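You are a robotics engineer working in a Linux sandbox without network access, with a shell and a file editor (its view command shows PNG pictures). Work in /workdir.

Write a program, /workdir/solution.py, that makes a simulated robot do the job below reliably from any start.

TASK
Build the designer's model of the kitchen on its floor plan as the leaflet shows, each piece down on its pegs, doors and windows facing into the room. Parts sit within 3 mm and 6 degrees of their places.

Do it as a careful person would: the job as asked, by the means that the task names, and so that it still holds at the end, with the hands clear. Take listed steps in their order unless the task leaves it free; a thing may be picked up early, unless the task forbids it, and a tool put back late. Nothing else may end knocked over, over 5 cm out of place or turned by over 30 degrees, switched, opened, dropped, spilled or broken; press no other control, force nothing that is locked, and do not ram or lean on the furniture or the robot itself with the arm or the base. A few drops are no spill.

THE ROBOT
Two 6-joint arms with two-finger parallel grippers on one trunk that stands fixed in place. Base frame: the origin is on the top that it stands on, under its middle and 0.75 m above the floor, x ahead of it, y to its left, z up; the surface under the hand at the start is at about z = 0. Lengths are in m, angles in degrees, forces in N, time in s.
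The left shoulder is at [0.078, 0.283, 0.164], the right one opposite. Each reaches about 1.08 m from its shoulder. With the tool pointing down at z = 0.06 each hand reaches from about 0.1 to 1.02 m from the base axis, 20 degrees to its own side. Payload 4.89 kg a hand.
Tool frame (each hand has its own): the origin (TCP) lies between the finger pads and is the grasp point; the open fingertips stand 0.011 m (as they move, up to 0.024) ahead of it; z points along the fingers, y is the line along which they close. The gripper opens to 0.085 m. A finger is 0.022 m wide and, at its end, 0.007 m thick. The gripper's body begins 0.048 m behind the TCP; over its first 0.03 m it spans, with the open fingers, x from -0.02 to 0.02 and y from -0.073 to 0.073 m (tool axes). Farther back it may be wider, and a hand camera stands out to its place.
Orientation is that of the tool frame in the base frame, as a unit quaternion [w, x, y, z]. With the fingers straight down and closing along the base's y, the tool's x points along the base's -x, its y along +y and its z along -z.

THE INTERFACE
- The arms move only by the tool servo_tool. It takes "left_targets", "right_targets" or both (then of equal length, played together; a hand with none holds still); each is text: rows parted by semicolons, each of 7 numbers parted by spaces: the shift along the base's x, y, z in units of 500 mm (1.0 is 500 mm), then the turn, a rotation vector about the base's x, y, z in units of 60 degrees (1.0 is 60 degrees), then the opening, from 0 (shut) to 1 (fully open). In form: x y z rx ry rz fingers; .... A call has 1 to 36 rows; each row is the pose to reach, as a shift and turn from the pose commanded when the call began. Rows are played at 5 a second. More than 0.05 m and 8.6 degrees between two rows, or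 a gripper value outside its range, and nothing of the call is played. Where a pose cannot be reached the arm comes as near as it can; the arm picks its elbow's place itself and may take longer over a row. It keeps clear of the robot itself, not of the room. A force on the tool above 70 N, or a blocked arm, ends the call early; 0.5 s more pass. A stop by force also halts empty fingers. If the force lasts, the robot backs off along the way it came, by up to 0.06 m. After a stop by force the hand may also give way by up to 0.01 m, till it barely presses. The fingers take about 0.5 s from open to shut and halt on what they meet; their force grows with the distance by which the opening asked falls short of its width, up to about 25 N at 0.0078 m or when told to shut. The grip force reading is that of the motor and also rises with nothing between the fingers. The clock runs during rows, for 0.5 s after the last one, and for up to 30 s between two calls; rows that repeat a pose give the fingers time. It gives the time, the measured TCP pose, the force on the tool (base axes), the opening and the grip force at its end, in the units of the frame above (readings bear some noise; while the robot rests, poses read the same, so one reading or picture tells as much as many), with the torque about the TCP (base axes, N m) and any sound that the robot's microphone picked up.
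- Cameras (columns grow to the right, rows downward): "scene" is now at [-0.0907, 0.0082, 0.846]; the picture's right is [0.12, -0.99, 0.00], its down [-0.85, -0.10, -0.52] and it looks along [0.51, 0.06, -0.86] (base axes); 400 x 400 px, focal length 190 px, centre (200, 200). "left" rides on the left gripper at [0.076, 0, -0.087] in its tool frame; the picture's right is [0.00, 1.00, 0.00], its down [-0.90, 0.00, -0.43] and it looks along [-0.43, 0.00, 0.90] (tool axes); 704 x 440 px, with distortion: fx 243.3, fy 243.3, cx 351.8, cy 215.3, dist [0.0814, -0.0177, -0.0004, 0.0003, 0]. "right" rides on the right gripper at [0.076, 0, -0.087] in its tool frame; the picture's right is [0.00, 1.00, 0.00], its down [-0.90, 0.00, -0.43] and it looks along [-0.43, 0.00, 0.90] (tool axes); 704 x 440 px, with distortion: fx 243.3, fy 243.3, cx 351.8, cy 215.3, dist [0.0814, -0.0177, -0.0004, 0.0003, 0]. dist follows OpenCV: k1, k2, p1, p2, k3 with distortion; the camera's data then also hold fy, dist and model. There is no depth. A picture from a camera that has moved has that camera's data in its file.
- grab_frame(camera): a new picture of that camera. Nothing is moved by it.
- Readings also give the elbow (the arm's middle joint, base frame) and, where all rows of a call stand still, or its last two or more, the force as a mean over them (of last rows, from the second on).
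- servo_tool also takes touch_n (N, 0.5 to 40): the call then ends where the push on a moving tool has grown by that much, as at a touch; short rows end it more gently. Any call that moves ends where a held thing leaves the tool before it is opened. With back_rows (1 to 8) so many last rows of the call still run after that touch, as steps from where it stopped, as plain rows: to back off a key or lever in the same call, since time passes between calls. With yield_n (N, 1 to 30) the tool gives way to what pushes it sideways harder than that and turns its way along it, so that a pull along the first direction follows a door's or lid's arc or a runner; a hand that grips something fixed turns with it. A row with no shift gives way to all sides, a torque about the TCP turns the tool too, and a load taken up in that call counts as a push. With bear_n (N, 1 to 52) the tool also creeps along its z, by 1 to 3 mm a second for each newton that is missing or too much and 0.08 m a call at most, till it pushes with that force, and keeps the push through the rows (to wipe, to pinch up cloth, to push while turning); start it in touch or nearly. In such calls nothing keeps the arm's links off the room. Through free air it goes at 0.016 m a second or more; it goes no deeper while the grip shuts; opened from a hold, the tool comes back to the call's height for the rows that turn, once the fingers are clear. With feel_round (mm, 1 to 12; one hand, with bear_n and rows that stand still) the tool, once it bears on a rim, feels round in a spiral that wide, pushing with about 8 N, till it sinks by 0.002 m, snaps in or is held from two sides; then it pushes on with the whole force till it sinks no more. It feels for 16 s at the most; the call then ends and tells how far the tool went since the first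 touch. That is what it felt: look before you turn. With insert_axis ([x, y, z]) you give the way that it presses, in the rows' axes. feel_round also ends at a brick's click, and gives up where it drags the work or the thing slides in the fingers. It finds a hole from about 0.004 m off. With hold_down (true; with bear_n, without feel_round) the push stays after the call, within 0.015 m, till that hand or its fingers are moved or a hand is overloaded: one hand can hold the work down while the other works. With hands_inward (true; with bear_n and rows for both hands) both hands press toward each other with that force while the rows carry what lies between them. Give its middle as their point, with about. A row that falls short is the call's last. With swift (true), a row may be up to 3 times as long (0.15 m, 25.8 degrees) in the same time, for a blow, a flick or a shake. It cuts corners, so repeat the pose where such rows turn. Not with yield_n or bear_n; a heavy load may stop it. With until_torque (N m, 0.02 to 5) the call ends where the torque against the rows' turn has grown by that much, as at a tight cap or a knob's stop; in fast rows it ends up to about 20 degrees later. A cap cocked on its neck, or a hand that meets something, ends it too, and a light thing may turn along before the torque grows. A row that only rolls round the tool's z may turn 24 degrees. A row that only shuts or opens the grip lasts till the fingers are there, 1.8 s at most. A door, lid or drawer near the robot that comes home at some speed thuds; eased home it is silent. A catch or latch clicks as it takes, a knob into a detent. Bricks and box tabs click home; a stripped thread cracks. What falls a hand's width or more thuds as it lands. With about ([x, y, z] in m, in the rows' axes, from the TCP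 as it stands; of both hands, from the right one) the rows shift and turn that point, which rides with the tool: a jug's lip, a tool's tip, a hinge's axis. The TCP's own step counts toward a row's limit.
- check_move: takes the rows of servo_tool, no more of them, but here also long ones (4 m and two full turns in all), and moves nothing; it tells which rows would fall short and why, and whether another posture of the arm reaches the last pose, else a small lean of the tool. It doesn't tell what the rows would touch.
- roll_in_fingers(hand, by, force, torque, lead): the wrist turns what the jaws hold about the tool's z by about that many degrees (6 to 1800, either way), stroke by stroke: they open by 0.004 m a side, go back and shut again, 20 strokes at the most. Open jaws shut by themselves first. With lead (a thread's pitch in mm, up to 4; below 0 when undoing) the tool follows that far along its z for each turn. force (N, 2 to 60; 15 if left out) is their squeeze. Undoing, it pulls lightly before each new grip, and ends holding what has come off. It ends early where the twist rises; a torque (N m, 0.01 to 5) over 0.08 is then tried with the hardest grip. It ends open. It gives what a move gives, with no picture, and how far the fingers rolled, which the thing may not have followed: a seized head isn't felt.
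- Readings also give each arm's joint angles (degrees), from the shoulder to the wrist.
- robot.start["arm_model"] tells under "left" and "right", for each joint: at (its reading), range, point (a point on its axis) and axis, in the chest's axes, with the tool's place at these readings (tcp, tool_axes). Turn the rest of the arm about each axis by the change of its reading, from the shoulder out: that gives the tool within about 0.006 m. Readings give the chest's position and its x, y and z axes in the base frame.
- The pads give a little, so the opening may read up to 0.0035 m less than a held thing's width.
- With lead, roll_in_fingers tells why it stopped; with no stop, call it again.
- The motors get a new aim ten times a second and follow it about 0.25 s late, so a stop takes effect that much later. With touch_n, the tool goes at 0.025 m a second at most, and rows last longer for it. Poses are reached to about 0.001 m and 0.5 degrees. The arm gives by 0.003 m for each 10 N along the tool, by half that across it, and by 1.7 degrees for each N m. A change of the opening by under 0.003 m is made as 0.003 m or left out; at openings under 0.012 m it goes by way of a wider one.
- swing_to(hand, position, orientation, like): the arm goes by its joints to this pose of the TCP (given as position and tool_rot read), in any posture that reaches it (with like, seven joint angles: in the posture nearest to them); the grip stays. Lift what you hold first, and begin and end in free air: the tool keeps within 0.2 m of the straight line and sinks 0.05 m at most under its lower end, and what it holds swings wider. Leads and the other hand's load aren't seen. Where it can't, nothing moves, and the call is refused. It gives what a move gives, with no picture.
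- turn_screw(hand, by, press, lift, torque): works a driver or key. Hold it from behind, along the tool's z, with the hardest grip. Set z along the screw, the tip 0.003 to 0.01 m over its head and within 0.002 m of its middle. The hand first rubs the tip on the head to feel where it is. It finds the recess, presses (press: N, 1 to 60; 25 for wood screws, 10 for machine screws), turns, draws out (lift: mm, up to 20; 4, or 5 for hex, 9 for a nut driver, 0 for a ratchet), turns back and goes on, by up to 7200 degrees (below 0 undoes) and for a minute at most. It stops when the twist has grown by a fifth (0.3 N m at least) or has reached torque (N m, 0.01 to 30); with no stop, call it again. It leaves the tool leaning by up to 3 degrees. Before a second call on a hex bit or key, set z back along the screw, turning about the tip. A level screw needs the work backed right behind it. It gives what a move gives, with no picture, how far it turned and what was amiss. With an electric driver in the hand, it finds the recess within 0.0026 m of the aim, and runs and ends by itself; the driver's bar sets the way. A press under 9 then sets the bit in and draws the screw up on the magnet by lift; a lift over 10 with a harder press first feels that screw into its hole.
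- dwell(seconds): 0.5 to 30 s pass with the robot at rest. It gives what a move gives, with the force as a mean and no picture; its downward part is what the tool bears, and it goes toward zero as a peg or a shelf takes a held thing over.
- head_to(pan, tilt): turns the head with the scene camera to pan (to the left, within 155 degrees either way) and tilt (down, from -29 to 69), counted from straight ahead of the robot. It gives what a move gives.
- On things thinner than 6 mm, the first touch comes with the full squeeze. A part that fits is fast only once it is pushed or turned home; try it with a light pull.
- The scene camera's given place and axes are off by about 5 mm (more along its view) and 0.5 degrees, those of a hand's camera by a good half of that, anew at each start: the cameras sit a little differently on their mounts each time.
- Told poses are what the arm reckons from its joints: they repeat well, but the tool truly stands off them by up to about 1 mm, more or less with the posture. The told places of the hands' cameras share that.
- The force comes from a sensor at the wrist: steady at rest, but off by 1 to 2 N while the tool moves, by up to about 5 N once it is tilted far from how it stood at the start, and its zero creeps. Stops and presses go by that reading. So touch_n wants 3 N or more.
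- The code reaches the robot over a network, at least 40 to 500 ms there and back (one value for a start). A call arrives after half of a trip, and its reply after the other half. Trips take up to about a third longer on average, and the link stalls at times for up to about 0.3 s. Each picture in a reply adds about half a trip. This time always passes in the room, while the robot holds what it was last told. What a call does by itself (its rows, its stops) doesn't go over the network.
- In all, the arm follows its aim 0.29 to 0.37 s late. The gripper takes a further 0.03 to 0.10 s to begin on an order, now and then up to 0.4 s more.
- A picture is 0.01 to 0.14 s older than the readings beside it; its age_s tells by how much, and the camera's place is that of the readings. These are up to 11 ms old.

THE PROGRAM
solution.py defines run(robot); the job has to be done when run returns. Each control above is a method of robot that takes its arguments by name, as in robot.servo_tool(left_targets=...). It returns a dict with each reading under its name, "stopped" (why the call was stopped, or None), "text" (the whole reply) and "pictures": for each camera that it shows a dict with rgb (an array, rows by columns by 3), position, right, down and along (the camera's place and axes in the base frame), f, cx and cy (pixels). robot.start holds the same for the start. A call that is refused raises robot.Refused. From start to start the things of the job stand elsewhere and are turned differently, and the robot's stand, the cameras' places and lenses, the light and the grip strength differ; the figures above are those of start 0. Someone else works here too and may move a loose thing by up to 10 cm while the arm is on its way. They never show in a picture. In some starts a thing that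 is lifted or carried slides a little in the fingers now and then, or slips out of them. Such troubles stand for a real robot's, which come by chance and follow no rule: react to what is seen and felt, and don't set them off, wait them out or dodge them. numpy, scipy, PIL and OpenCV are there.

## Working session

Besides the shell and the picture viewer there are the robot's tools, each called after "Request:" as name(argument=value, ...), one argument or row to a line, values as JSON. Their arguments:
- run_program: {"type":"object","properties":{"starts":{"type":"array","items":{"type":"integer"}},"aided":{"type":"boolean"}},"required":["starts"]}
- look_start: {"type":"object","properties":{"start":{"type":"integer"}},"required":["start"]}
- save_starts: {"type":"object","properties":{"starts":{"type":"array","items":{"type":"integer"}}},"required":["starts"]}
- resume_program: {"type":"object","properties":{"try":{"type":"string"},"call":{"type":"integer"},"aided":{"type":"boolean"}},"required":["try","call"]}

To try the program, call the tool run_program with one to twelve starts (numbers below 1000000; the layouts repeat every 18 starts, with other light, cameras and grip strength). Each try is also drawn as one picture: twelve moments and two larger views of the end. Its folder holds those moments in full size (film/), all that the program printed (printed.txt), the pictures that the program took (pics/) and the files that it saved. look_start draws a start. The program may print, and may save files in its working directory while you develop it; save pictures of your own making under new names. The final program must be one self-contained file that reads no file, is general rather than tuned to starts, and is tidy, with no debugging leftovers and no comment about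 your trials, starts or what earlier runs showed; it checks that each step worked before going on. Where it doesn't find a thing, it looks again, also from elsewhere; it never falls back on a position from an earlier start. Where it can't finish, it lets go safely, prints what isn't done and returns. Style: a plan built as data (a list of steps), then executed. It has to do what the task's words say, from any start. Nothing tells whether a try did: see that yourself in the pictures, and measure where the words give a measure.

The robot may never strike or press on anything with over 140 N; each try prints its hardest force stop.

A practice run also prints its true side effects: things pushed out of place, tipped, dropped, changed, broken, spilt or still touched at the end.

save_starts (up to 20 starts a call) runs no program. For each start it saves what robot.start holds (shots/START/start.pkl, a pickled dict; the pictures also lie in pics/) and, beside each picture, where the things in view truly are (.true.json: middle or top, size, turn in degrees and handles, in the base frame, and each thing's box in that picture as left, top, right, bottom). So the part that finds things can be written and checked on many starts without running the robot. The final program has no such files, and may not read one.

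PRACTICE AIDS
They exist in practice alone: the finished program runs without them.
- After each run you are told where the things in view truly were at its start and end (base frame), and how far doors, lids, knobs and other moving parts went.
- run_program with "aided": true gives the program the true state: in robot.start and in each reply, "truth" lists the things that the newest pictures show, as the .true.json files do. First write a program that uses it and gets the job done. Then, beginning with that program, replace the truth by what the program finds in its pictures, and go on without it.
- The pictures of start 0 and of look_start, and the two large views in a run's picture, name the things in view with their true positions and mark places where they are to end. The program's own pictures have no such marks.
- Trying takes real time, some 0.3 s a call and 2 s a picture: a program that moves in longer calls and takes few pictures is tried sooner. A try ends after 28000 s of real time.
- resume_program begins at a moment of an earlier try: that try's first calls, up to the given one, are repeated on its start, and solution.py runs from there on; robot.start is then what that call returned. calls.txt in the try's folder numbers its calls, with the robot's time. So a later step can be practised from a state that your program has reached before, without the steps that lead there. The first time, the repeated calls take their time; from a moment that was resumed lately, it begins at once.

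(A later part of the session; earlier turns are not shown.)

```bash
cd /workdir/dev && cat m_view.py m_kit.py
```

```text
# ----------------------------------------------------------------------------
# Pictures, and fitting the edges of a known shape to them
# ----------------------------------------------------------------------------

def nudged(frame, values):
    """A pose moved along and turned about its own axes: three shifts, three turns."""
    return frame @ pose(values[:3], turn(values[3:6]))


class View:
    """A picture with its camera's pose, and what of it the robot itself covers."""

    def __init__(self, picture, mount=np.zeros(6), covers=()):
        self.rgb = picture["rgb"].astype(np.float32)
        self.focal = np.array([picture["f"], picture.get("fy", picture["f"])])
        self.centre = np.array([picture["cx"], picture["cy"]])
        self.lens = np.asarray(picture.get("dist", np.zeros(5)), float)
        axes = np.column_stack([picture["right"], picture["down"], picture["along"]])
        self.told = pose(picture["position"], Rotation.from_matrix(axes).as_matrix())
        self.camera = nudged(self.told, mount)
        self.free = self.uncovered(covers)

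    @property
    def eye(self):
        return self.camera[:3, 3]

    def uncovered(self, covers, coarse=4):
        rows, columns = self.rgb.shape[:2]
        grid = np.mgrid[:rows:coarse, :columns:coarse][::-1].transpose(1, 2, 0) + (coarse - 1) / 2
        matrix = np.array([[self.focal[0], 0, self.centre[0]], [0, self.focal[1], self.centre[1]], Z])
        flat = cv2.undistortPoints(grid.reshape(-1, 1, 2), matrix, self.lens).reshape(-1, 2)
        far = apply(self.camera, unit(np.column_stack([flat, np.ones(len(flat))])))
        covered = np.zeros(len(far), bool)
        for solid in covers:
            covered |= solid.hide(self.eye, far)
        covered = ndimage.binary_dilation(covered.reshape(grid.shape[:2]))
        free = ~np.kron(covered, np.ones((coarse, coarse), bool))[:rows, :columns]
        free[:3] = free[-3:] = free[:, :3] = free[:, -3:] = False
        return free

    def pixels(self, points):
        """Where points of the camera's own frame show; off the picture if they don't."""
        depth = points[..., 2]
        x, y = (points[..., i] / np.maximum(depth, 1e-6) for i in (0, 1))
        square = x * x + y * y
        shown = (depth > 0.01) & (square < 3.0)
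        square = np.minimum(square, 3.0)
        k1, k2, p1, p2, k3 = self.lens
        bulge = 1 + square * (k1 + square * (k2 + square * k3))
        bent = np.stack([x * bulge + 2 * p1 * x * y + p2 * (square + 2 * x * x),
                         y * bulge + 2 * p2 * x * y + p1 * (square + 2 * y * y)], axis=-1)
        return np.where(shown[..., None], bent * self.focal + self.centre, -50.0)

    def project(self, points):
        return self.pixels(apply(inv(self.camera), points))

    def shows(self, pixels):
        rows, columns = self.free.shape
        return self.free[np.clip(pixels[..., 1] + 0.5, 0, rows - 1).astype(int),
                         np.clip(pixels[..., 0] + 0.5, 0, columns - 1).astype(int)]

    def colours(self, pixels, how=cv2.INTER_CUBIC):
        maps = pixels.reshape(-1, pixels.shape[-2], 2).astype(np.float32)
        found = cv2.remap(self.rgb, maps, None, how, borderMode=cv2.BORDER_REPLICATE)
        return found.reshape(*pixels.shape[:-1], 3)

    def find_edges(self, pixels, normals, radius, bright_side):
        """Along each normal: the offset of the best edge within the radius, and its strength."""
        steps = np.arange(-radius - 3, radius + 3.01, 0.5)
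        lines = pixels[:, None] + steps[:, None] * normals[:, None]
        sideways = (normals[:, ::-1] * [1, -1])[:, None]
        profile = sum(self.colours(lines + shift * sideways) for shift in (-1, 0, 1)) / 3
        slope = 2 * ndimage.gaussian_filter1d(profile, 1.3, axis=1, order=1)
        if bright_side:
            strength = np.maximum(slope @ [0.2, 0.3, 0.5], 0)
        else:
            strength = np.sqrt((slope ** 2).mean(2))
        before, here, after = strength[:, 5:-7], strength[:, 6:-6], strength[:, 7:-5]
        offsets = steps[6:-6]
        peak = (here >= before) & (here > after)
        merit = peak * np.sqrt(here) * np.exp(-(offsets / radius) ** 2)
        best = np.arange(len(pixels)), merit.argmax(1)
        bend = np.minimum(before[best] - 2 * here[best] + after[best], -1e-6)
        fine = 0.25 * (before[best] - after[best]) / bend
        return offsets[best[1]] + np.clip(fine, -0.25, 0.25), here[best] * peak[best]


@dataclass
class Outline:
    """Sample points on a shape's edges, with each edge's direction and number.

    A flat outline runs counter-clockwise round bright areas.  Its edges from number first_inked on
    are drawn lines, which a blurred picture shows a little to the bright side.
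    """
    points: np.ndarray
    ways: np.ndarray
    numbers: np.ndarray
    solid: Boxes = field(default_factory=Boxes)
    flat: bool = False
    first_inked: int = 1000

    @classmethod
    def of(cls, edges, step, **more):
        points, ways, numbers = [], [], []
        for number, (start, end) in enumerate(np.asarray(edges, float)):
            length = np.linalg.norm(end - start)
            inset = min(1.5 * MM, 0.3 * length) * unit(end - start)
            samples = spaced(start + inset, end - inset, min(step, max(length / 6, 2 * MM)))
            points += list(samples)
            ways += [unit(end - start)] * len(samples)
            numbers += [number] * len(samples)
        return cls(np.array(points), np.array(ways), np.array(numbers), **more)

    @classmethod
    def of_blocks(cls, blocks, solid):
        """The outer edges of blocks that may adjoin each other."""
        edges = [(corners[i], corners[i | bit]) for corners in blocks.corners()
                 for bit in (4, 2, 1) for i in range(8) if not i & bit]
        whole = cls.of(edges, 3 * MM)
        first, second = np.roll(whole.ways, 1, axis=1), np.roll(whole.ways, 2, axis=1)
        filled = sum((solid.distances(whole.points + 0.6 * MM * (a * first + b * second)) == 0).any(0)
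                     for a in (-1, 1) for b in (-1, 1))
        return cls(whole.points[filled == 1], whole.ways[filled == 1], whole.numbers[filled == 1], solid)

    @classmethod
    def of_drum(cls, radius, height):
        """The two rims of an upright cylinder."""
        spokes = np.array([turn(angle * Z) @ X for angle in range(0, 360, 12)])
        core = Boxes([height / 2 * Z] * 6, [turn(angle * Z) for angle in range(0, 90, 15)],
                     [(0.7 * radius, 0.7 * radius, height / 2)] * 6)
        return cls(np.vstack([radius * spokes, radius * spokes + height * Z]), np.tile(np.cross(Z, spokes), (2, 1)),
                   np.repeat([0, 1], len(spokes)), core)

    def seen(self, view, frame, others):
        """The samples that a view shows of the shape at a pose."""
        points = apply(frame, self.points)
        index = np.flatnonzero(view.shows(view.project(points)))
        blockers = self.solid.grown(-0.15 * MM).at(frame) + others
        return index[~blockers.hide(view.eye, points[index])]


@dataclass
class Match:
    """What one view says about an outline: for each sample, where the edge was found."""
    view: View
    index: np.ndarray
    normals: np.ndarray
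    found: np.ndarray
    strength: np.ndarray
    misses: np.ndarray = None

    @property
    def hits(self):
        return (self.strength > FAINT_EDGE) & (np.abs(self.misses) < 1.0)


FAINT_EDGE, INK_SHIFT = 2.0, 0.6


def match_edges(outline, view, frame, others, radius):
    index = outline.seen(view, frame, others)
    points = apply(frame, outline.points[index])
    pixels = view.project(points)
    tangents = view.project(points + MM * outline.ways[index] @ frame[:3, :3].T) - pixels
    scale = MM * view.focal[0] / np.linalg.norm(points - view.eye, axis=1)
    keep = np.linalg.norm(tangents, axis=1) > 0.3 * scale
    index, pixels, normals = index[keep], pixels[keep], unit(tangents[keep])[:, ::-1] * [1, -1]
    if len(index) < 3:
        return None
    offsets, strength = view.find_edges(pixels, normals, radius, outline.flat)
    return Match(view, index, normals, pixels + offsets[:, None] * normals, strength, -offsets)


def fit_outline(outline, views, frame_for, doubts, radii, others=Boxes()):
    """Adjust values, which start at zero, till the outline lies on the pictures' edges.

    frame_for(values, view) is the shape's pose as that view sees it; doubts tell how far each
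    value may well be off; radii are the search widths, in pixels, of the successive rounds.
    Returns the values, their covariance and the last round's matches.
    """
    doubts = np.r_[doubts, 0.3]
    values, steps = np.zeros(len(doubts)), np.diag(doubts * 1e-3)
    stiffness, matches = np.diag(doubts ** -2), []
    inked = outline.numbers >= outline.first_inked

    def misses_at(trial):
        return np.concatenate([
            ((m.view.project(apply(frame_for(trial[:-1], m.view), outline.points[m.index])) - m.found)
             * m.normals).sum(1) + (INK_SHIFT + trial[-1]) * inked[m.index] for m in matches])

    for radius in radii:
        matches = [match_edges(outline, view, frame_for(values[:-1], view), others, radius)
                   for view in views]
        matches = [m for m in matches if m]
        if not matches:
            break
        misses = misses_at(values)
        slopes = np.column_stack([(misses_at(values + step) - misses) / step.sum() for step in steps])
        strength = np.concatenate([m.strength for m in matches])
        trust = np.clip((strength - FAINT_EDGE) / 6, 0, 1)
        change = np.zeros(len(doubts))
        for softness in np.array([0.5, 0.3, 0.2, 0.15, 0.15]) * radius + 0.15:
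            weights = trust / (1 + ((misses + slopes @ change) / softness) ** 2) ** 2
            stiffness = slopes.T @ (weights[:, None] * slopes) + np.diag(doubts ** -2)
            change = -np.linalg.solve(stiffness, slopes.T @ (weights * misses) + values / doubts ** 2)
        values = values + change
        ends = np.cumsum([len(m.index) for m in matches])[:-1]
        for m, part in zip(matches, np.split(misses + slopes @ change, ends)):
            m.misses = part
    return values[:-1], np.linalg.inv(stiffness)[:-1, :-1], matches


def share_hit(matches):
    """The share of the expected edge points that were found in place."""
    return np.concatenate([m.hits for m in matches]).mean() if matches else 0.0


def slid(frame, values):
    """A pose shifted on the table and turned about the vertical."""
    return pose(frame[:3, 3] + [values[0], values[1], 0], turn(values[2] * Z) @ frame[:3, :3])


CELL = 2 * MM


def grid_over(x0, x1, y0, y1):
    """Points of a level plane: x runs with the columns and y with the rows."""
    return np.dstack(np.meshgrid(np.arange(x0, x1, CELL), np.arange(y0, y1, CELL))).astype(np.float32)


def edge_field(views, height, grid):
    """Edges at a height on which the views agree, as complex numbers at twice their normal's angle."""
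    points = np.dstack([grid, np.full(grid.shape[:2], height, np.float32)])
    total, weight = np.zeros(grid.shape[:2], np.complex64), np.full(grid.shape[:2], 0.5, np.float32)
    for view in views:
        coarse = view.project(points[::4, ::4]).astype(np.float32)
        near = (np.linalg.norm(points[::4, ::4] - view.eye, axis=2) < 0.55) & view.shows(coarse)
        if not near.any():
            continue
        part = tuple(slice(4 * span.start, 4 * span.stop) for span in ndimage.find_objects(near.astype(int))[0])
        pixels = view.project(points[part])
        level = cv2.GaussianBlur(np.log(view.colours(pixels, cv2.INTER_LINEAR) + 12), (0, 0), 0.6)
        slope = cv2.Sobel(level, -1, 1, 0, scale=1 / 8) + 1j * cv2.Sobel(level, -1, 0, 1, scale=1 / 8)
        square = (slope ** 2).sum(2) / 3
        shown = cv2.erode(view.shows(pixels).astype(np.uint8), np.ones((5, 5)))
        total[part] += shown * square / (cv2.dilate(np.abs(square), np.ones((3, 3))) + 0.04 ** 2)
        weight[part] += shown
    return total / weight


class Turned:
    """An edge field laid anew along a yaw, for scoring rectangles that are turned that way."""

    def __init__(self, edges, grid, yaw):
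        rows, columns = edges.shape
        self.yaw, axes = yaw, turn(yaw * Z)[:2, :2]
        corners = np.array([(0, 0), (columns, 0), (0, rows), (columns, rows)]) @ axes
        first, size = corners.min(0), np.ptp(corners, axis=0).astype(int) + 1
        self.frame = flat_pose(*(grid[0, 0] + CELL * axes @ first), 0, yaw)
        across = (edges * np.exp(-2j * np.radians(yaw))).real.astype(np.float32)
        self.across = cv2.warpAffine(across, np.column_stack([axes, axes @ first]), tuple(size),
                                     flags=cv2.INTER_LINEAR | cv2.WARP_INVERSE_MAP)

    def sides(self, x0, x1, y0, y1):
        """For each cell as the origin: how well each side of a rectangle, in mm, lies on an edge."""
        x0, x1, y0, y1 = np.multiply((x0, x1, y0, y1), MM / CELL)
        along_y = cv2.blur(self.across, (1, int(y1 - y0 - 1) | 1))
        along_x = cv2.blur(-self.across, (int(x1 - x0 - 1) | 1, 1))
        x, y = (x0 + x1) / 2, (y0 + y1) / 2
        return [cv2.warpAffine(image, np.array([(1, 0, -dx), (0, 1, -dy)]), image.shape[::-1])
                for image, dx, dy in ((along_y, x0, y), (along_y, x1, y), (along_x, x, y0), (along_x, x, y1))]

    def place(self, row, column):
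        return self.frame @ pose((column * CELL, row * CELL, 0))


# ----------------------------------------------------------------------------
# The kit and the plan, in mm.  The floor plan's frame lies under the plate's middle, with x to the
# right and y to the back wall; a piece's frame lies under its middle and, once built, has those axes.
# ----------------------------------------------------------------------------

PLATE_SPAN, PLATE_TOP, PEG = (-178, 178, -131, 131), 20, 6
NEAR, RIGHT, LEFT = (0, -1, 0), (1, 0, 0), (-1, 0, 0)


def pair(x, y, about=(0, 0)):
    return (about[0] - x, about[1] - y), (about[0] + x, about[1] + y)


def peg_boxes(places, height):
    return Boxes.spanning(*[(x - 2, x + 2, y - 2, y + 2, height, height + PEG) for x, y in places])


@dataclass(frozen=True, eq=False)
class Kind:
    """A kind of piece."""
    name: str
    size: tuple
    holes: tuple
    pegs: tuple = ()
    front: tuple = None      # the side with doors or windows
    parts: tuple = ()        # its blocks, if it is more than one plain block
    fittings: tuple = ()     # what else stands out from it
    lopsided: bool = False   # its pegs or blocks tell one end from the other
    speckled: bool = False
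    round: bool = False
    racked: bool = False     # it comes standing on a peg strip

    def middle(self):
        return self.size[2] * MM / 2 * Z

    def blocks(self):
        x, y, z = self.size
        return Boxes.spanning(*(self.parts or [(-x / 2, x / 2, -y / 2, y / 2, 0, z)]))

    def solid(self):
        return self.blocks + peg_boxes(self.pegs, self.size[2]) + Boxes.spanning(*self.fittings)

    def outline(self):
        if self.round:
            return Outline.of_drum(self.size[0] * MM / 2, (self.size[2] - 1) * MM)
        return Outline.of_blocks(self.blocks, self.solid)


CHEST = Kind("drawer chest", (79, 33, 50), pair(25, 0), pair(25, 0, (0, 7.5)), NEAR, lopsided=True)
FRIDGE = Kind("fridge", (50, 42, 98), pair(14, 0), pair(14, 0), NEAR)
NICHE = Kind("beadboard niche", (79, 18, 27), pair(25, 0), pair(25, 0), NEAR)
CUPBOARD = Kind("fridge cupboard", (50, 42, 32), pair(14, 0), (), NEAR)
PANTRY = Kind("pantry", (27, 33, 125), pair(0, 8), ((0, 0),), NEAR)
CHINA = Kind("china cupboard", (79, 22, 47), pair(25, 0, (0, 2)), (), NEAR)
CROWN = Kind("crown molding", (136, 33, 12), pair(54.5, 0))
KNEE_WALL = Kind("knee wall", (106, 20, 58), pair(35, 0), pair(35, 0))
ISLAND_BASE = Kind("island base", (48, 118, 43), pair(0, 40), pair(0, 40), RIGHT)
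SINK_UNIT = Kind("sink unit", (32, 133, 41), pair(0, 45), pair(0, 45), RIGHT)
BALUSTRADE = Kind("balustrade", (106, 12, 52), pair(35, 0), lopsided=True,
                  parts=((-39, 53, -6, 6, 44, 52), (-53, 53, -7, 7, 0, 10), (-53, -39, -7, 7, 10, 58)),
                  fittings=((-39, 52, -2, 2, 10, 44),))
ISLAND_TOP = Kind("island top", (55, 126, 10), pair(0, 40))
COUNTER = Kind("sink counter", (34, 135, 10), pair(0, 45), pair(0, 7, (-2, 48)), lopsided=True, speckled=True,
               fittings=((-15, -1, -2, 2, 10, 24),))
BIN = Kind("pedal bin", (16, 16, 23), ((0, 0),), round=True)
MICROWAVE = Kind("microwave", (20, 28, 17), pair(0, 7), (), RIGHT)
ARCH = Kind("arch", (116, 12, 140), pair(48, 0), racked=True,
            parts=((-58, 58, -6, 6, 113, 140), (-58, -38, -6, 6, 0, 113), (38, 58, -6, 6, 0, 113)),
            fittings=((-38, 38, -5.5, 5.5, 100, 113),))
HUTCH_WALL = Kind("hutch wall", (224, 12, 140), pair(85, 0), racked=True)
PATIO_WALL = Kind("patio door wall", (12, 236, 125), pair(0, 90), (), LEFT, racked=True)
WINDOW_WALL = Kind("window wall", (12, 236, 110), pair(0, 90), (), RIGHT, racked=True)


@dataclass(frozen=True, eq=False)
class Step:
    """Put a piece of a kind down on its pegs, with its frame at a point of the floor plan's frame."""
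    kind: Kind
    at: tuple

    @property
    def footprint(self):
        (x, y, _), (width, depth, _) = self.at, self.kind.size
        return x - width / 2, x + width / 2, y - depth / 2, y + depth / 2


PLAN = [
    # leaflet step 2
    Step(CHEST, (89.4, 95.3, 20)), Step(FRIDGE, (-6, 90.8, 20)),
    # leaflet step 3
    Step(NICHE, (89.4, 102.8, 70)), Step(CUPBOARD, (-6, 90.8, 118)),
    # leaflet step 4
    Step(PANTRY, (35, 95.3, 20)), Step(CHINA, (89.4, 100.8, 97)), Step(PANTRY, (143.9, 95.3, 20)),
    # leaflet step 5
    Step(CROWN, (89.4, 95.3, 145)),
    # leaflet step 6
    Step(KNEE_WALL, (104.6, -109, 20)), Step(ISLAND_BASE, (-32.8, -55.2, 20)), Step(SINK_UNIT, (-140.6, -51.2, 20)),
    # leaflet step 7
    Step(BALUSTRADE, (104.6, -109, 78)), Step(ISLAND_TOP, (-32.8, -55.2, 63)), Step(COUNTER, (-140.6, -51.2, 61)),
    # leaflet step 8
    Step(BIN, (-139.8, 61.8, 20)), Step(MICROWAVE, (-142.6, -3.2, 71)),
    # leaflet step 9
    Step(ARCH, (-113.3, 119, 20)), Step(HUTCH_WALL, (59.3, 119, 20)),
    # leaflet step 10
    Step(PATIO_WALL, (165.1, -6, 20)), Step(WINDOW_WALL, (-165.1, -6, 20)),
]
```

```bash
cd /workdir/dev && cat m_floor.py m_detect.py m_arm.py m_plan.py
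```

```text
# ----------------------------------------------------------------------------
# The floor plan and the leaflet
# ----------------------------------------------------------------------------

def rectangle(x0, x1, y0, y1, z):
    """The edges of a level rectangle, given in mm, counter-clockwise."""
    corners = np.array([(x0, y0, z), (x1, y0, z), (x1, y1, z), (x0, y1, z)]) * MM
    return list(zip(corners, np.roll(corners, -1, axis=0)))


def plate_outline(footprints):
    spans = [PLATE_SPAN, *footprints]
    return Outline.of([edge for span in spans for edge in rectangle(*span, PLATE_TOP)], 4 * MM,
                      flat=True, first_inked=4)


FOOTPRINTS = [step.footprint for step in PLAN if step.at[2] == PLATE_TOP]
LARGE_FOOTPRINTS = [(x0, x1, y0, y1) for x0, x1, y0, y1 in FOOTPRINTS if min(x1 - x0, y1 - y0) > 18 and max(x1 - x0, y1 - y0) > 40]
PLATE_ROUGH, PLATE_FINE = plate_outline(LARGE_FOOTPRINTS), plate_outline(FOOTPRINTS)
LEAFLET_LEAN = pose((0, 0, 6.5 * MM), turn(60 * X))
LEAFLET_OUTLINE = Outline.of(rectangle(-210, 210, 0, 269, 0), 8 * MM, flat=True)
LEAFLET_SOLID = (Boxes.spanning((-211, 211, -2, 271, -8, 1)).at(LEAFLET_LEAN)
                 + Boxes.spanning((-211, 211, -2, 180, 0, 8), (-170, 170, 60, 180, 0, 100)))


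def spot_plate(views):
    """The plate's rough pose: where its rim and its large footprints show best."""
    grid = grid_over(-0.05, 0.75, -0.42, 0.42)
    edges, best = edge_field(views, PLATE_TOP * MM, grid), (-np.inf, None)
    for yaw in range(0, 360, 2):
        laid = Turned(edges, grid, yaw)
        scores = sum(sum(laid.sides(*span)) for span in [PLATE_SPAN, *LARGE_FOOTPRINTS])
        if scores.max() > best[0]:
            best = scores.max(), laid.place(*np.unravel_index(scores.argmax(), scores.shape))
    return best[1]


def calibrate(views, floor):
    """The plate's pose and one camera's error on its mount, from views at several yaws."""
    mount, doubts = np.zeros(6), [10 * MM, 10 * MM, 3] + [4 * MM] * 3 + [0.5] * 3
    for outline, radii in (PLATE_ROUGH, (10, 8, 5, 3)), (PLATE_FINE, (2, 1.5, 1.5)):
        def as_seen(values, view):
            return view.camera @ inv(nudged(view.told, mount + values[3:])) @ slid(floor, values)

        values, _, matches = fit_outline(outline, views, as_seen, doubts, radii)
        floor, mount = slid(floor, values), mount + values[3:]
    return floor, mount, share_hit(matches)


def find_leaflet(views, floor):
    """The pose of the leaflet's lower edge, looked for behind the plate."""
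    best = -1, None
    for x, y in itertools.product((-0.04, -0.013, 0.013, 0.04), (0.15, 0.175, 0.2)):
        guess = floor @ pose((x, y, 0))
        values, _, matches = fit_outline(LEAFLET_OUTLINE, views, lambda v, _: slid(guess, v) @ LEAFLET_LEAN,
                                         [0.03, 0.03, 6], (20, 12, 8, 5, 3))
        best = max(best, (share_hit(matches), slid(guess, values)), key=lambda found: found[0])
    return best[1], best[0]


# ----------------------------------------------------------------------------
# Finding the pieces
# ----------------------------------------------------------------------------

def spot_tops(views, grid, height, width, depth, count):
    """Likely poses, with their scores, of a level rectangle of a size in mm at a height."""
    edges, found = edge_field(views, height, grid), []
    for yaw in np.arange(0, 180, 2 if max(width, depth) > 100 else 4):
        laid = Turned(edges, grid, yaw)
        sides = laid.sides(-width / 2, width / 2, -depth / 2, depth / 2)
        scores = sum(sides) / 8 + functools.reduce(np.minimum, sides) / 2
        rows, columns = np.nonzero((scores > 0.08) & (scores == cv2.dilate(scores, np.ones((5, 5)))))
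        for k in np.argsort(-scores[rows, columns])[:count]:
            found.append((scores[rows[k], columns[k]], laid.place(rows[k], columns[k])))
    kept = []
    for score, place in sorted(found, key=lambda item: -item[0]):
        if len(kept) < count and all(np.linalg.norm(place[:2, 3] - other[:2, 3]) > 8 * MM for _, other in kept):
            kept.append((score, place))
    return kept


# ----------------------------------------------------------------------------
# An arm: its moves and its camera
# ----------------------------------------------------------------------------

ROW_SHIFT, ROW_TURN, MOST_ROWS = 0.045, 8.0, 36


class Trouble(Exception):
    """A step went wrong in a way that a fresh look may mend."""


class Arm:
    def __init__(self, robot, side):
        self.robot, self.side, self.reading = robot, side, robot.start
        self.shoulder = np.add(robot.start["chest position"], robot.start["arm_model"][side]["point"][0])
        self.inward = -np.sign(self.shoulder[1])
        self.opening = FULL_OPENING
        self.mount = np.zeros(6)
        self.other = None

    @property
    def tool(self):
        w, x, y, z = self.reading[f"{self.side}_tool_rot"]
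        return pose(self.reading[f"{self.side}_position"], Rotation.from_quat([x, y, z, w]).as_matrix())

    @property
    def width(self):
        return self.reading[f"{self.side}_width"]

    @property
    def force(self):
        return np.array(self.reading[f"{self.side}_contact_force"])

    def posture(self, tool):
        return posture_for(self.shoulder, tool)

    def body(self):
        """The hand and the links, as they stand now."""
        return hand_at(self.tool, self.width), self.posture(self.tool).links

    def yaw_and_lean(self, tool):
        """A tool pose as tool_pose takes it, with the yaw counted as the wrist winds."""
        axis = np.cross(-Z, tool[:3, 2])
        lean = unit(axis) * np.degrees(np.arctan2(np.linalg.norm(axis), -tool[2, 2]))
        posture = self.posture(tool)
        about = posture.heading + posture.twist
        return about + wrap(yaw_of(turn(-lean) @ tool[:3, :3] @ DOWN) - about), lean

    def between(self, start, end, shift, angle, eased=False):
        """The poses from start to end in steps of at most that shift and angle."""
        (yaw, lean), (end_yaw, end_lean) = self.yaw_and_lean(start), self.yaw_and_lean(end)
        way = end[:3, 3] - start[:3, 3]
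        swing = np.hypot(end_yaw - yaw, np.linalg.norm(end_lean - lean))
        count = int(np.ceil(max(np.linalg.norm(way) / shift, swing / angle, 1)))
        paces = np.r_[0.35, 0.7, np.ones(max(count - 2, 0)), 0.7, 0.35] if eased and count > 1 else np.ones(count)
        return [tool_pose(start[:3, 3] + part * way, yaw + part * (end_yaw - yaw), lean + part * (end_lean - lean))
                for part in np.cumsum(paces) / paces.sum()]

    def play(self, poses, **options):
        """Play poses as rows; returns why the robot stopped short, or None."""
        start = self.tool
        while poses:
            turns = [np.linalg.norm(rotvec_of(b @ inv(a))) for a, b in zip([start] + poses, poses)]
            count = min(MOST_ROWS, np.searchsorted(np.cumsum(turns), 170))
            rows = [np.r_[(row[:3, 3] - start[:3, 3]) / 0.5, rotvec_of(row @ inv(start)) / 60,
                          self.opening / FULL_OPENING] for row in poses[:count]]
            text = "; ".join(" ".join(f"{value:.6f}" for value in row) for row in rows)
            self.reading = self.robot.servo_tool(**{f"{self.side}_targets": text}, **options)
            if self.reading["stopped"]:
                return self.reading["stopped"]
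            start, poses = poses[count - 1], poses[count:]
        return None

    def move(self, end, pace=1.0, **options):
        """Go straight to a pose through free air."""
        poses = self.between(self.tool, end, pace * ROW_SHIFT, pace * ROW_TURN, eased=True)
        stopped = self.play(poses + [end], **options)
        if stopped:
            raise Trouble(f"the {self.side} arm was stopped: {stopped}")
        if np.linalg.norm(self.tool[:3, 3] - end[:3, 3]) > 5 * MM:
            raise Trouble(f"the {self.side} arm fell short")

    def set_opening(self, opening):
        self.opening = np.clip(opening, 0, FULL_OPENING)
        self.play([self.tool] * 2)

    def look(self):
        picture = self.robot.grab_frame(camera=self.side)["pictures"][self.side]
        hand, links = self.body()
        view = View(picture, self.mount, [hand[:-2].grown(MM), links, *self.other.body()])
        view.side = self.side
        return view


# ----------------------------------------------------------------------------
# Room to move in: clear poses, ways and places to look from
# ----------------------------------------------------------------------------

BOUNDS = Boxes.spanning((-1000, 1500, -1000, 1000, -100, 0), (-1000, 1500, -1000, -770, 0, 1500),
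                        (-1000, 1500, 770, 1000, 0, 1500), (1000, 1500, -1000, 1000, 0, 1500))
TRAVEL_GAP, TIGHT_GAP, HIGHEST = 14 * MM, 1 * MM, 0.44
SIGHTS = unit(np.array([(-0.33, 0, 1), (-0.12, 0.55, 1), (-0.12, -0.55, 1), (0.05, 0, 1)]))


class Room:
    """What one arm has to keep clear of, with its fingers at a width and a load in its tool's frame."""

    def __init__(self, arm, things, width, load=Boxes()):
        self.arm, self.things, self.load = arm, things + BOUNDS, load
        self.hand = hand_boxes(round(width / MM))
        self.other_hand, self.other_links = arm.other.body()

    def clear(self, tool, gap=TRAVEL_GAP, load_gap=None):
        """Whether the arm reaches a pose and leaves a gap to everything there."""
        hand, load = self.hand.at(tool), self.load.at(tool)
        load_gap = gap if load_gap is None else load_gap
        if hand.gap(self.things, gap) < gap or load.gap(self.things, abs(load_gap)) < load_gap:
            return False
        posture = self.arm.posture(tool)
        if posture is None or abs(posture.twist) > 170:
            return False
        moving, carried = posture.upper + posture.lower, hand + load
        return (moving.gap(self.things) > 4 * MM
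                and (posture.foot + posture.upper).gap(carried) > 8 * MM
                and min(moving.gap(self.other_links), moving.gap(self.other_hand),
                        self.other_links.gap(carried), carried.gap(self.other_hand)) > 22 * MM)

    def passable(self, start, end, gap=TRAVEL_GAP, load_gap=None):
        if self.arm.posture(start) is None or self.arm.posture(end) is None:
            return False
        poses = self.arm.between(start, end, 12 * MM, 5)
        if not all(self.clear(poses[k], gap, load_gap) for k in np.argsort(np.arange(len(poses)) % 5, kind="stable")):
            return False
        twists = [self.arm.posture(tool).twist for tool in [start] + poses]
        return np.abs(np.diff(twists)).max() < 30

    def way(self, start, goal):
        """The corners of a low, clear way to a goal, or None: straight there, or up, across and down."""
        if self.clear(start) and self.passable(start, goal):
            return [goal]
        detour = np.array([0.38, 0.45 * self.arm.shoulder[1], 0])
        for roundabout in (False, True):
            for height in np.arange(max(start[2, 3], goal[2, 3]), HIGHEST, 15 * MM):
                first, last = (shifted(end, (height - end[2, 3]) * Z) for end in (start, goal))
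                if not (self.clear(first) and self.clear(last)):
                    continue
                corners = [first, tool_pose(detour + height * Z, 0), last] if roundabout else [first, last]
                if all(self.passable(a, b) for a, b in zip(corners, corners[1:])):
                    if all(self.passable(low, high, TIGHT_GAP, -TIGHT_GAP) for low, high in ((start, first), (goal, last))):
                        return [corner for corner, before in zip(corners + [goal], [start] + corners)
                                if not np.allclose(corner, before, atol=0.2 * MM)]
                    break
        return None

    def vantage(self, target, distances, merit):
        """The way to the best reachable pose for a picture of a point; merit rates a camera's place."""
        start, options = self.arm.tool, []
        for distance, height, bearing in itertools.product(distances, (35, 48, 62, 78), range(0, 360, 20)):
            eye = target + distance * turn(bearing * Z) @ turn(-height * Y) @ X
            worth = merit(eye)
            for sight in SIGHTS if worth > 0 else ():
                tool = tool_seeing(eye, target, sight)
                if self.arm.posture(tool) is not None:
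                    (yaw, lean), (start_yaw, _) = self.arm.yaw_and_lean(tool), self.arm.yaw_and_lean(start)
                    effort = abs(yaw - start_yaw) / 900 + np.linalg.norm(lean) / 200 + np.linalg.norm(tool[:3, 3] - start[:3, 3]) / 2
                    options.append((worth / (1 + effort), tool))
        for _, tool in sorted(options, key=lambda option: -option[0]):
            way = self.clear(tool, 20 * MM) and self.way(start, tool)
            if way:
                return way
        return None


def tool_seeing(eye, target, sight):
    """The least leaning tool pose whose camera, at the eye, has the target along a line of the tool's frame."""
    wanted, level = unit(target - eye), DOWN @ sight
    yaw = np.degrees(np.arctan2(wanted[1], wanted[0]) - np.arctan2(level[1], level[0]))
    level = turn(yaw * Z) @ level
    tool = tool_pose((0, 0, 0), yaw, unit(np.cross(level, wanted)) * np.degrees(np.arccos(min(1, level @ wanted))))
    return shifted(tool, eye - tool[:3, :3] @ CAMERA_AT)
```

```bash
cd /workdir/dev && cat dv.py x_close.py t8.py t11.py; head -60 alltruth.txt
```

```text
import sys,pickle,glob,time,os
sys.path.insert(0,'/workdir/dev')
from util import sheet,gam,Image
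MODS=[m for m in ['base','solid','body','view','kit','floor','detect','arm','plan','grip','work'] if os.path.exists(f'/workdir/dev/m_{m}.py')]
exec(compile(''.join(open(f'/workdir/dev/m_{m}.py').read() for m in MODS),'sol','exec'),globals())
SH={'left':np.array([0.06,0.42,0.164]),'right':np.array([0.06,-0.42,0.164])}
def tool_of(r,side):
    q=r[side+'_tool_rot']; return pose(r[side+'_position'],Rotation.from_quat([*q[1:],q[0]]).as_matrix())
def survey(s): return pickle.load(open(f'/workdir/runs/{"007" if s<9 else "008"}_start{s}/survey.pkl','rb'))
def mkview(x,mount=np.zeros(6)):
    r=x['r'];side=x['side'];other='left' if side=='right' else 'right'
    cov=[hand_at(tool_of(r,side),r[side+'_width'])[:-2].grown(0.001),hand_at(tool_of(r,other),r[other+'_width'])]+[posture_for(SH[k],tool_of(r,k)).links for k in SH]
    v=View(x['pic'],mount,cov); v.side=side; return v
def truth(o):
    d={}
    for x in o:
        for t in x['truth'] or []: d[(t['name'].replace('model ',''),tuple(t['centre']))]=t
    return d
def draw(v,pts,col=(255,0,0),im=None,sc=2):
    if im is None: im=cv2.resize(v.rgb.astype(np.uint8),None,fx=sc,fy=sc,interpolation=cv2.INTER_CUBIC)
    for p in v.project(pts): 
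        q=np.round((p+0.5)*sc-0.5).astype(int)
        if 0<=q[0]<im.shape[1] and 0<=q[1]<im.shape[0]: im[q[1]:q[1]+1+(sc>2),q[0]:q[0]+1+(sc>2)]=col
    return im
KNOWN= [('drawer chest', 0.277, -0.251, 0, -90.0), ('fridge', 0.669, 0.388, 0, -156.0), ('beadboard niche', 0.324, -0.195, 0, -90.0), ('fridge cupboard', 0.584, 0.354, 0, 147.0), ('pantry', 0.671, -0.247, 0, -13.0), ('pantry', 0.408, -0.303, 0, -100.0), ('china cupboard', 0.409, -0.217, 0, -100.0), ('crown molding', 0.156, -0.282, 0, 1.0), ('knee wall', 0.469, -0.248, 0, 84), ('island base', 0.325, 0.313, 0, -180.0), ('sink unit', 0.498, 0.364, 0, -168.0), ('balustrade', 0.539, -0.269, 0, 98), ('island top', 0.194, 0.339, 0, 15.0), ('sink counter', 0.414, 0.312, 0, 162.0), ('pedal bin', 0.624, -0.215, 0, 128.0), ('microwave', 0.21, -0.347, 0, 34.0), ('arch', 0.294, 0.476, 0.008, 4.0), ('hutch wall', 0.29, 0.526, 0.008, 4.0), ('patio door wall', 0.468, -0.415, 0.008, 88), ('window wall', 0.466, -0.466, 0.008, 90)]
import pickle,time
def run(robot):
    arms={k:Arm(robot,k) for k in ('left','right')}
    arms['left'].other,arms['right'].other=arms['right'],arms['left']
    def side_pose(a,x,yaw,tilt,z):
        s=a.inward
        w=np.array([x,s*(-0.29+(x-0.025)*0.268),z+0.242*np.cos(np.radians(tilt))])
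        R=tool_pose((0,0,0),yaw*s,-tilt*s*X)[:3,:3]
        return pose(w+0.242*R[:,2],R)
    for a in arms.values(): a.move(shifted(a.tool,(0,0,0.33-a.tool[2,3])))
    arms['left'].move(tool_pose((0.5,0.33,0.33),0))
    out=[]
    for side in ('right','left'):
        a=arms[side]; s=a.inward; V=[]
        for T in (tool_pose((0.34,0,0.28),0,10*Y),tool_pose((0.33,-0.02*s,0.19),-90*s),tool_pose((0.33,0.02*s,0.19),90*s),tool_pose((0.27,-0.03*s,0.24),180)):
            a.move(T); V.append(a.look())
        F,a.mount,sh=calibrate(V,spot_plate(V)); print(side,a.mount,sh,F[:2,3],yaw_of(F))
        a.move(tool_pose((0.35,-0.3*s,0.3),0))
    kinds={st.kind.name:st.kind for st in PLAN}
    P=[(kinds[n],flat_pose(x,y,z,yaw)) for n,x,y,z,yaw in KNOWN]
    things=HEAD_POST+LEAFLET_SOLID.at(F@flat_pose(0.006,0.165,0,1.6))+Boxes.spanning((*PLATE_SPAN,0,26)).at(F)
    for k,p in P: things+=k.solid.at(p)
    for k,p in P:
        a=arms['left' if p[1,3]>0 else 'right']
        for n in (X,Y,-X,-Y):
            half=np.array(k.size)*MM/2; c=apply(p,half*Z); N=p[:3,:3]@n
            t=np.cross(n,Z)
            pts=apply(p,[n*(half+0.0005)+t*half*u+Z*half*(1+w) for u in (-.8,-.4,0,.4,.8) for w in (-.8,-.4,0,.4,.8)])
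            def merit(eye): return (~things.hide(eye,pts)*np.maximum(unit(eye-pts)@N,0)/np.linalg.norm(eye-pts,axis=1)**2).sum()
            t0=time.time()
            way=Room(a,things,a.width).vantage(c,(0.15,0.19,0.24) if max(k.size)<120 else (0.2,0.26),merit)
            if not way: print('no way',k.name,n); continue
            t0=time.time()-t0
            try:
                for T in way: a.move(T)
            except Trouble as e:
                P_=a.posture(T)
                print(e,k.name,n,'goal',T[:3,3].round(3),a.yaw_and_lean(T),round(P_.heading),round(P_.twist),'at',a.tool[:3,3],a.reading[a.side+'_joint angles'],a.reading['text'][:400].split('left_position')[0])
            v=a.look(); v.rgb=v.rgb.astype(np.uint8)
            out.append((k.name,p,n,dict(v.__dict__)))
            if t0>3: print(k.name,n,'plan',round(t0,1))
    pickle.dump(out,open('close.pkl','wb'))
from dv import *
CAL=pickle.load(open('dev/cal.pkl','rb'))
def views_of(s): return [mkview(x,CAL[s][x['side']]) for x in survey(s)]
def ortho(views,z,xs,ys):
    G=np.stack(list(np.meshgrid(xs,ys,indexing='ij'))+[np.full((len(xs),len(ys)),z)],-1).astype(np.float32)
    st=[]
    for v in views:
        px=v.project(G); c=v.colours(px,cv2.INTER_LINEAR); c[~v.shows(px)]=np.nan; st.append(c)
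    return np.nan_to_num(np.nanmedian(st,0))
if __name__=='__main__':
    ims=[]
    for s in (0,2,5,11,13,15):
        V=views_of(s); ims.append(gam(ortho(V,0,np.arange(1.0,-0.2,-0.0025),np.arange(0.85,-0.85,-0.0025)),0.7))
    sheet(ims,'/tmp/a.png',2)
from t8 import *
KINDS=list(dict.fromkeys(st.kind for st in PLAN))
res={}
for s in map(int,sys.argv[1:]):
    o=survey(s); V=views_of(s); T=truth(o); t0=time.time()
    grid=grid_over(-0.2,0.8,-0.66,0.66); line=[]
    for k in KINDS:
        base=0.008 if max(k.size[:2])>200 or k is ARCH else 0
        c=spot_tops(V,grid,k.size[2]*MM+base,*k.size[:2],6); res[s,k.name]=c
        tt=[v for kk,v in T.items() if kk[0]==k.name]
        if tt:
            d=[min(np.linalg.norm(p[:2,3]-t['centre'][:2]) for t in tt)<0.005 for _,p in c]
            line.append(k.name[:8]+':'+' '.join(('*' if g else '')+'%d'%(sc*100) for (sc,_),g in list(zip(c,d))[:max(3,d.index(True)+1 if any(d) else 0)]))
        else: line.append(k.name[:8]+'?'+' '.join('%d'%(sc*100) for sc,_ in c[:3]))
    print(s,round(time.time()-t0),' | '.join(line),flush=True)
    pickle.dump({k:v for k,v in res.items() if k[0]==s},open(f'/tmp/cand{s}.pkl','wb'))head: cannot open 'alltruth.txt' for reading: No such file or directory
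```

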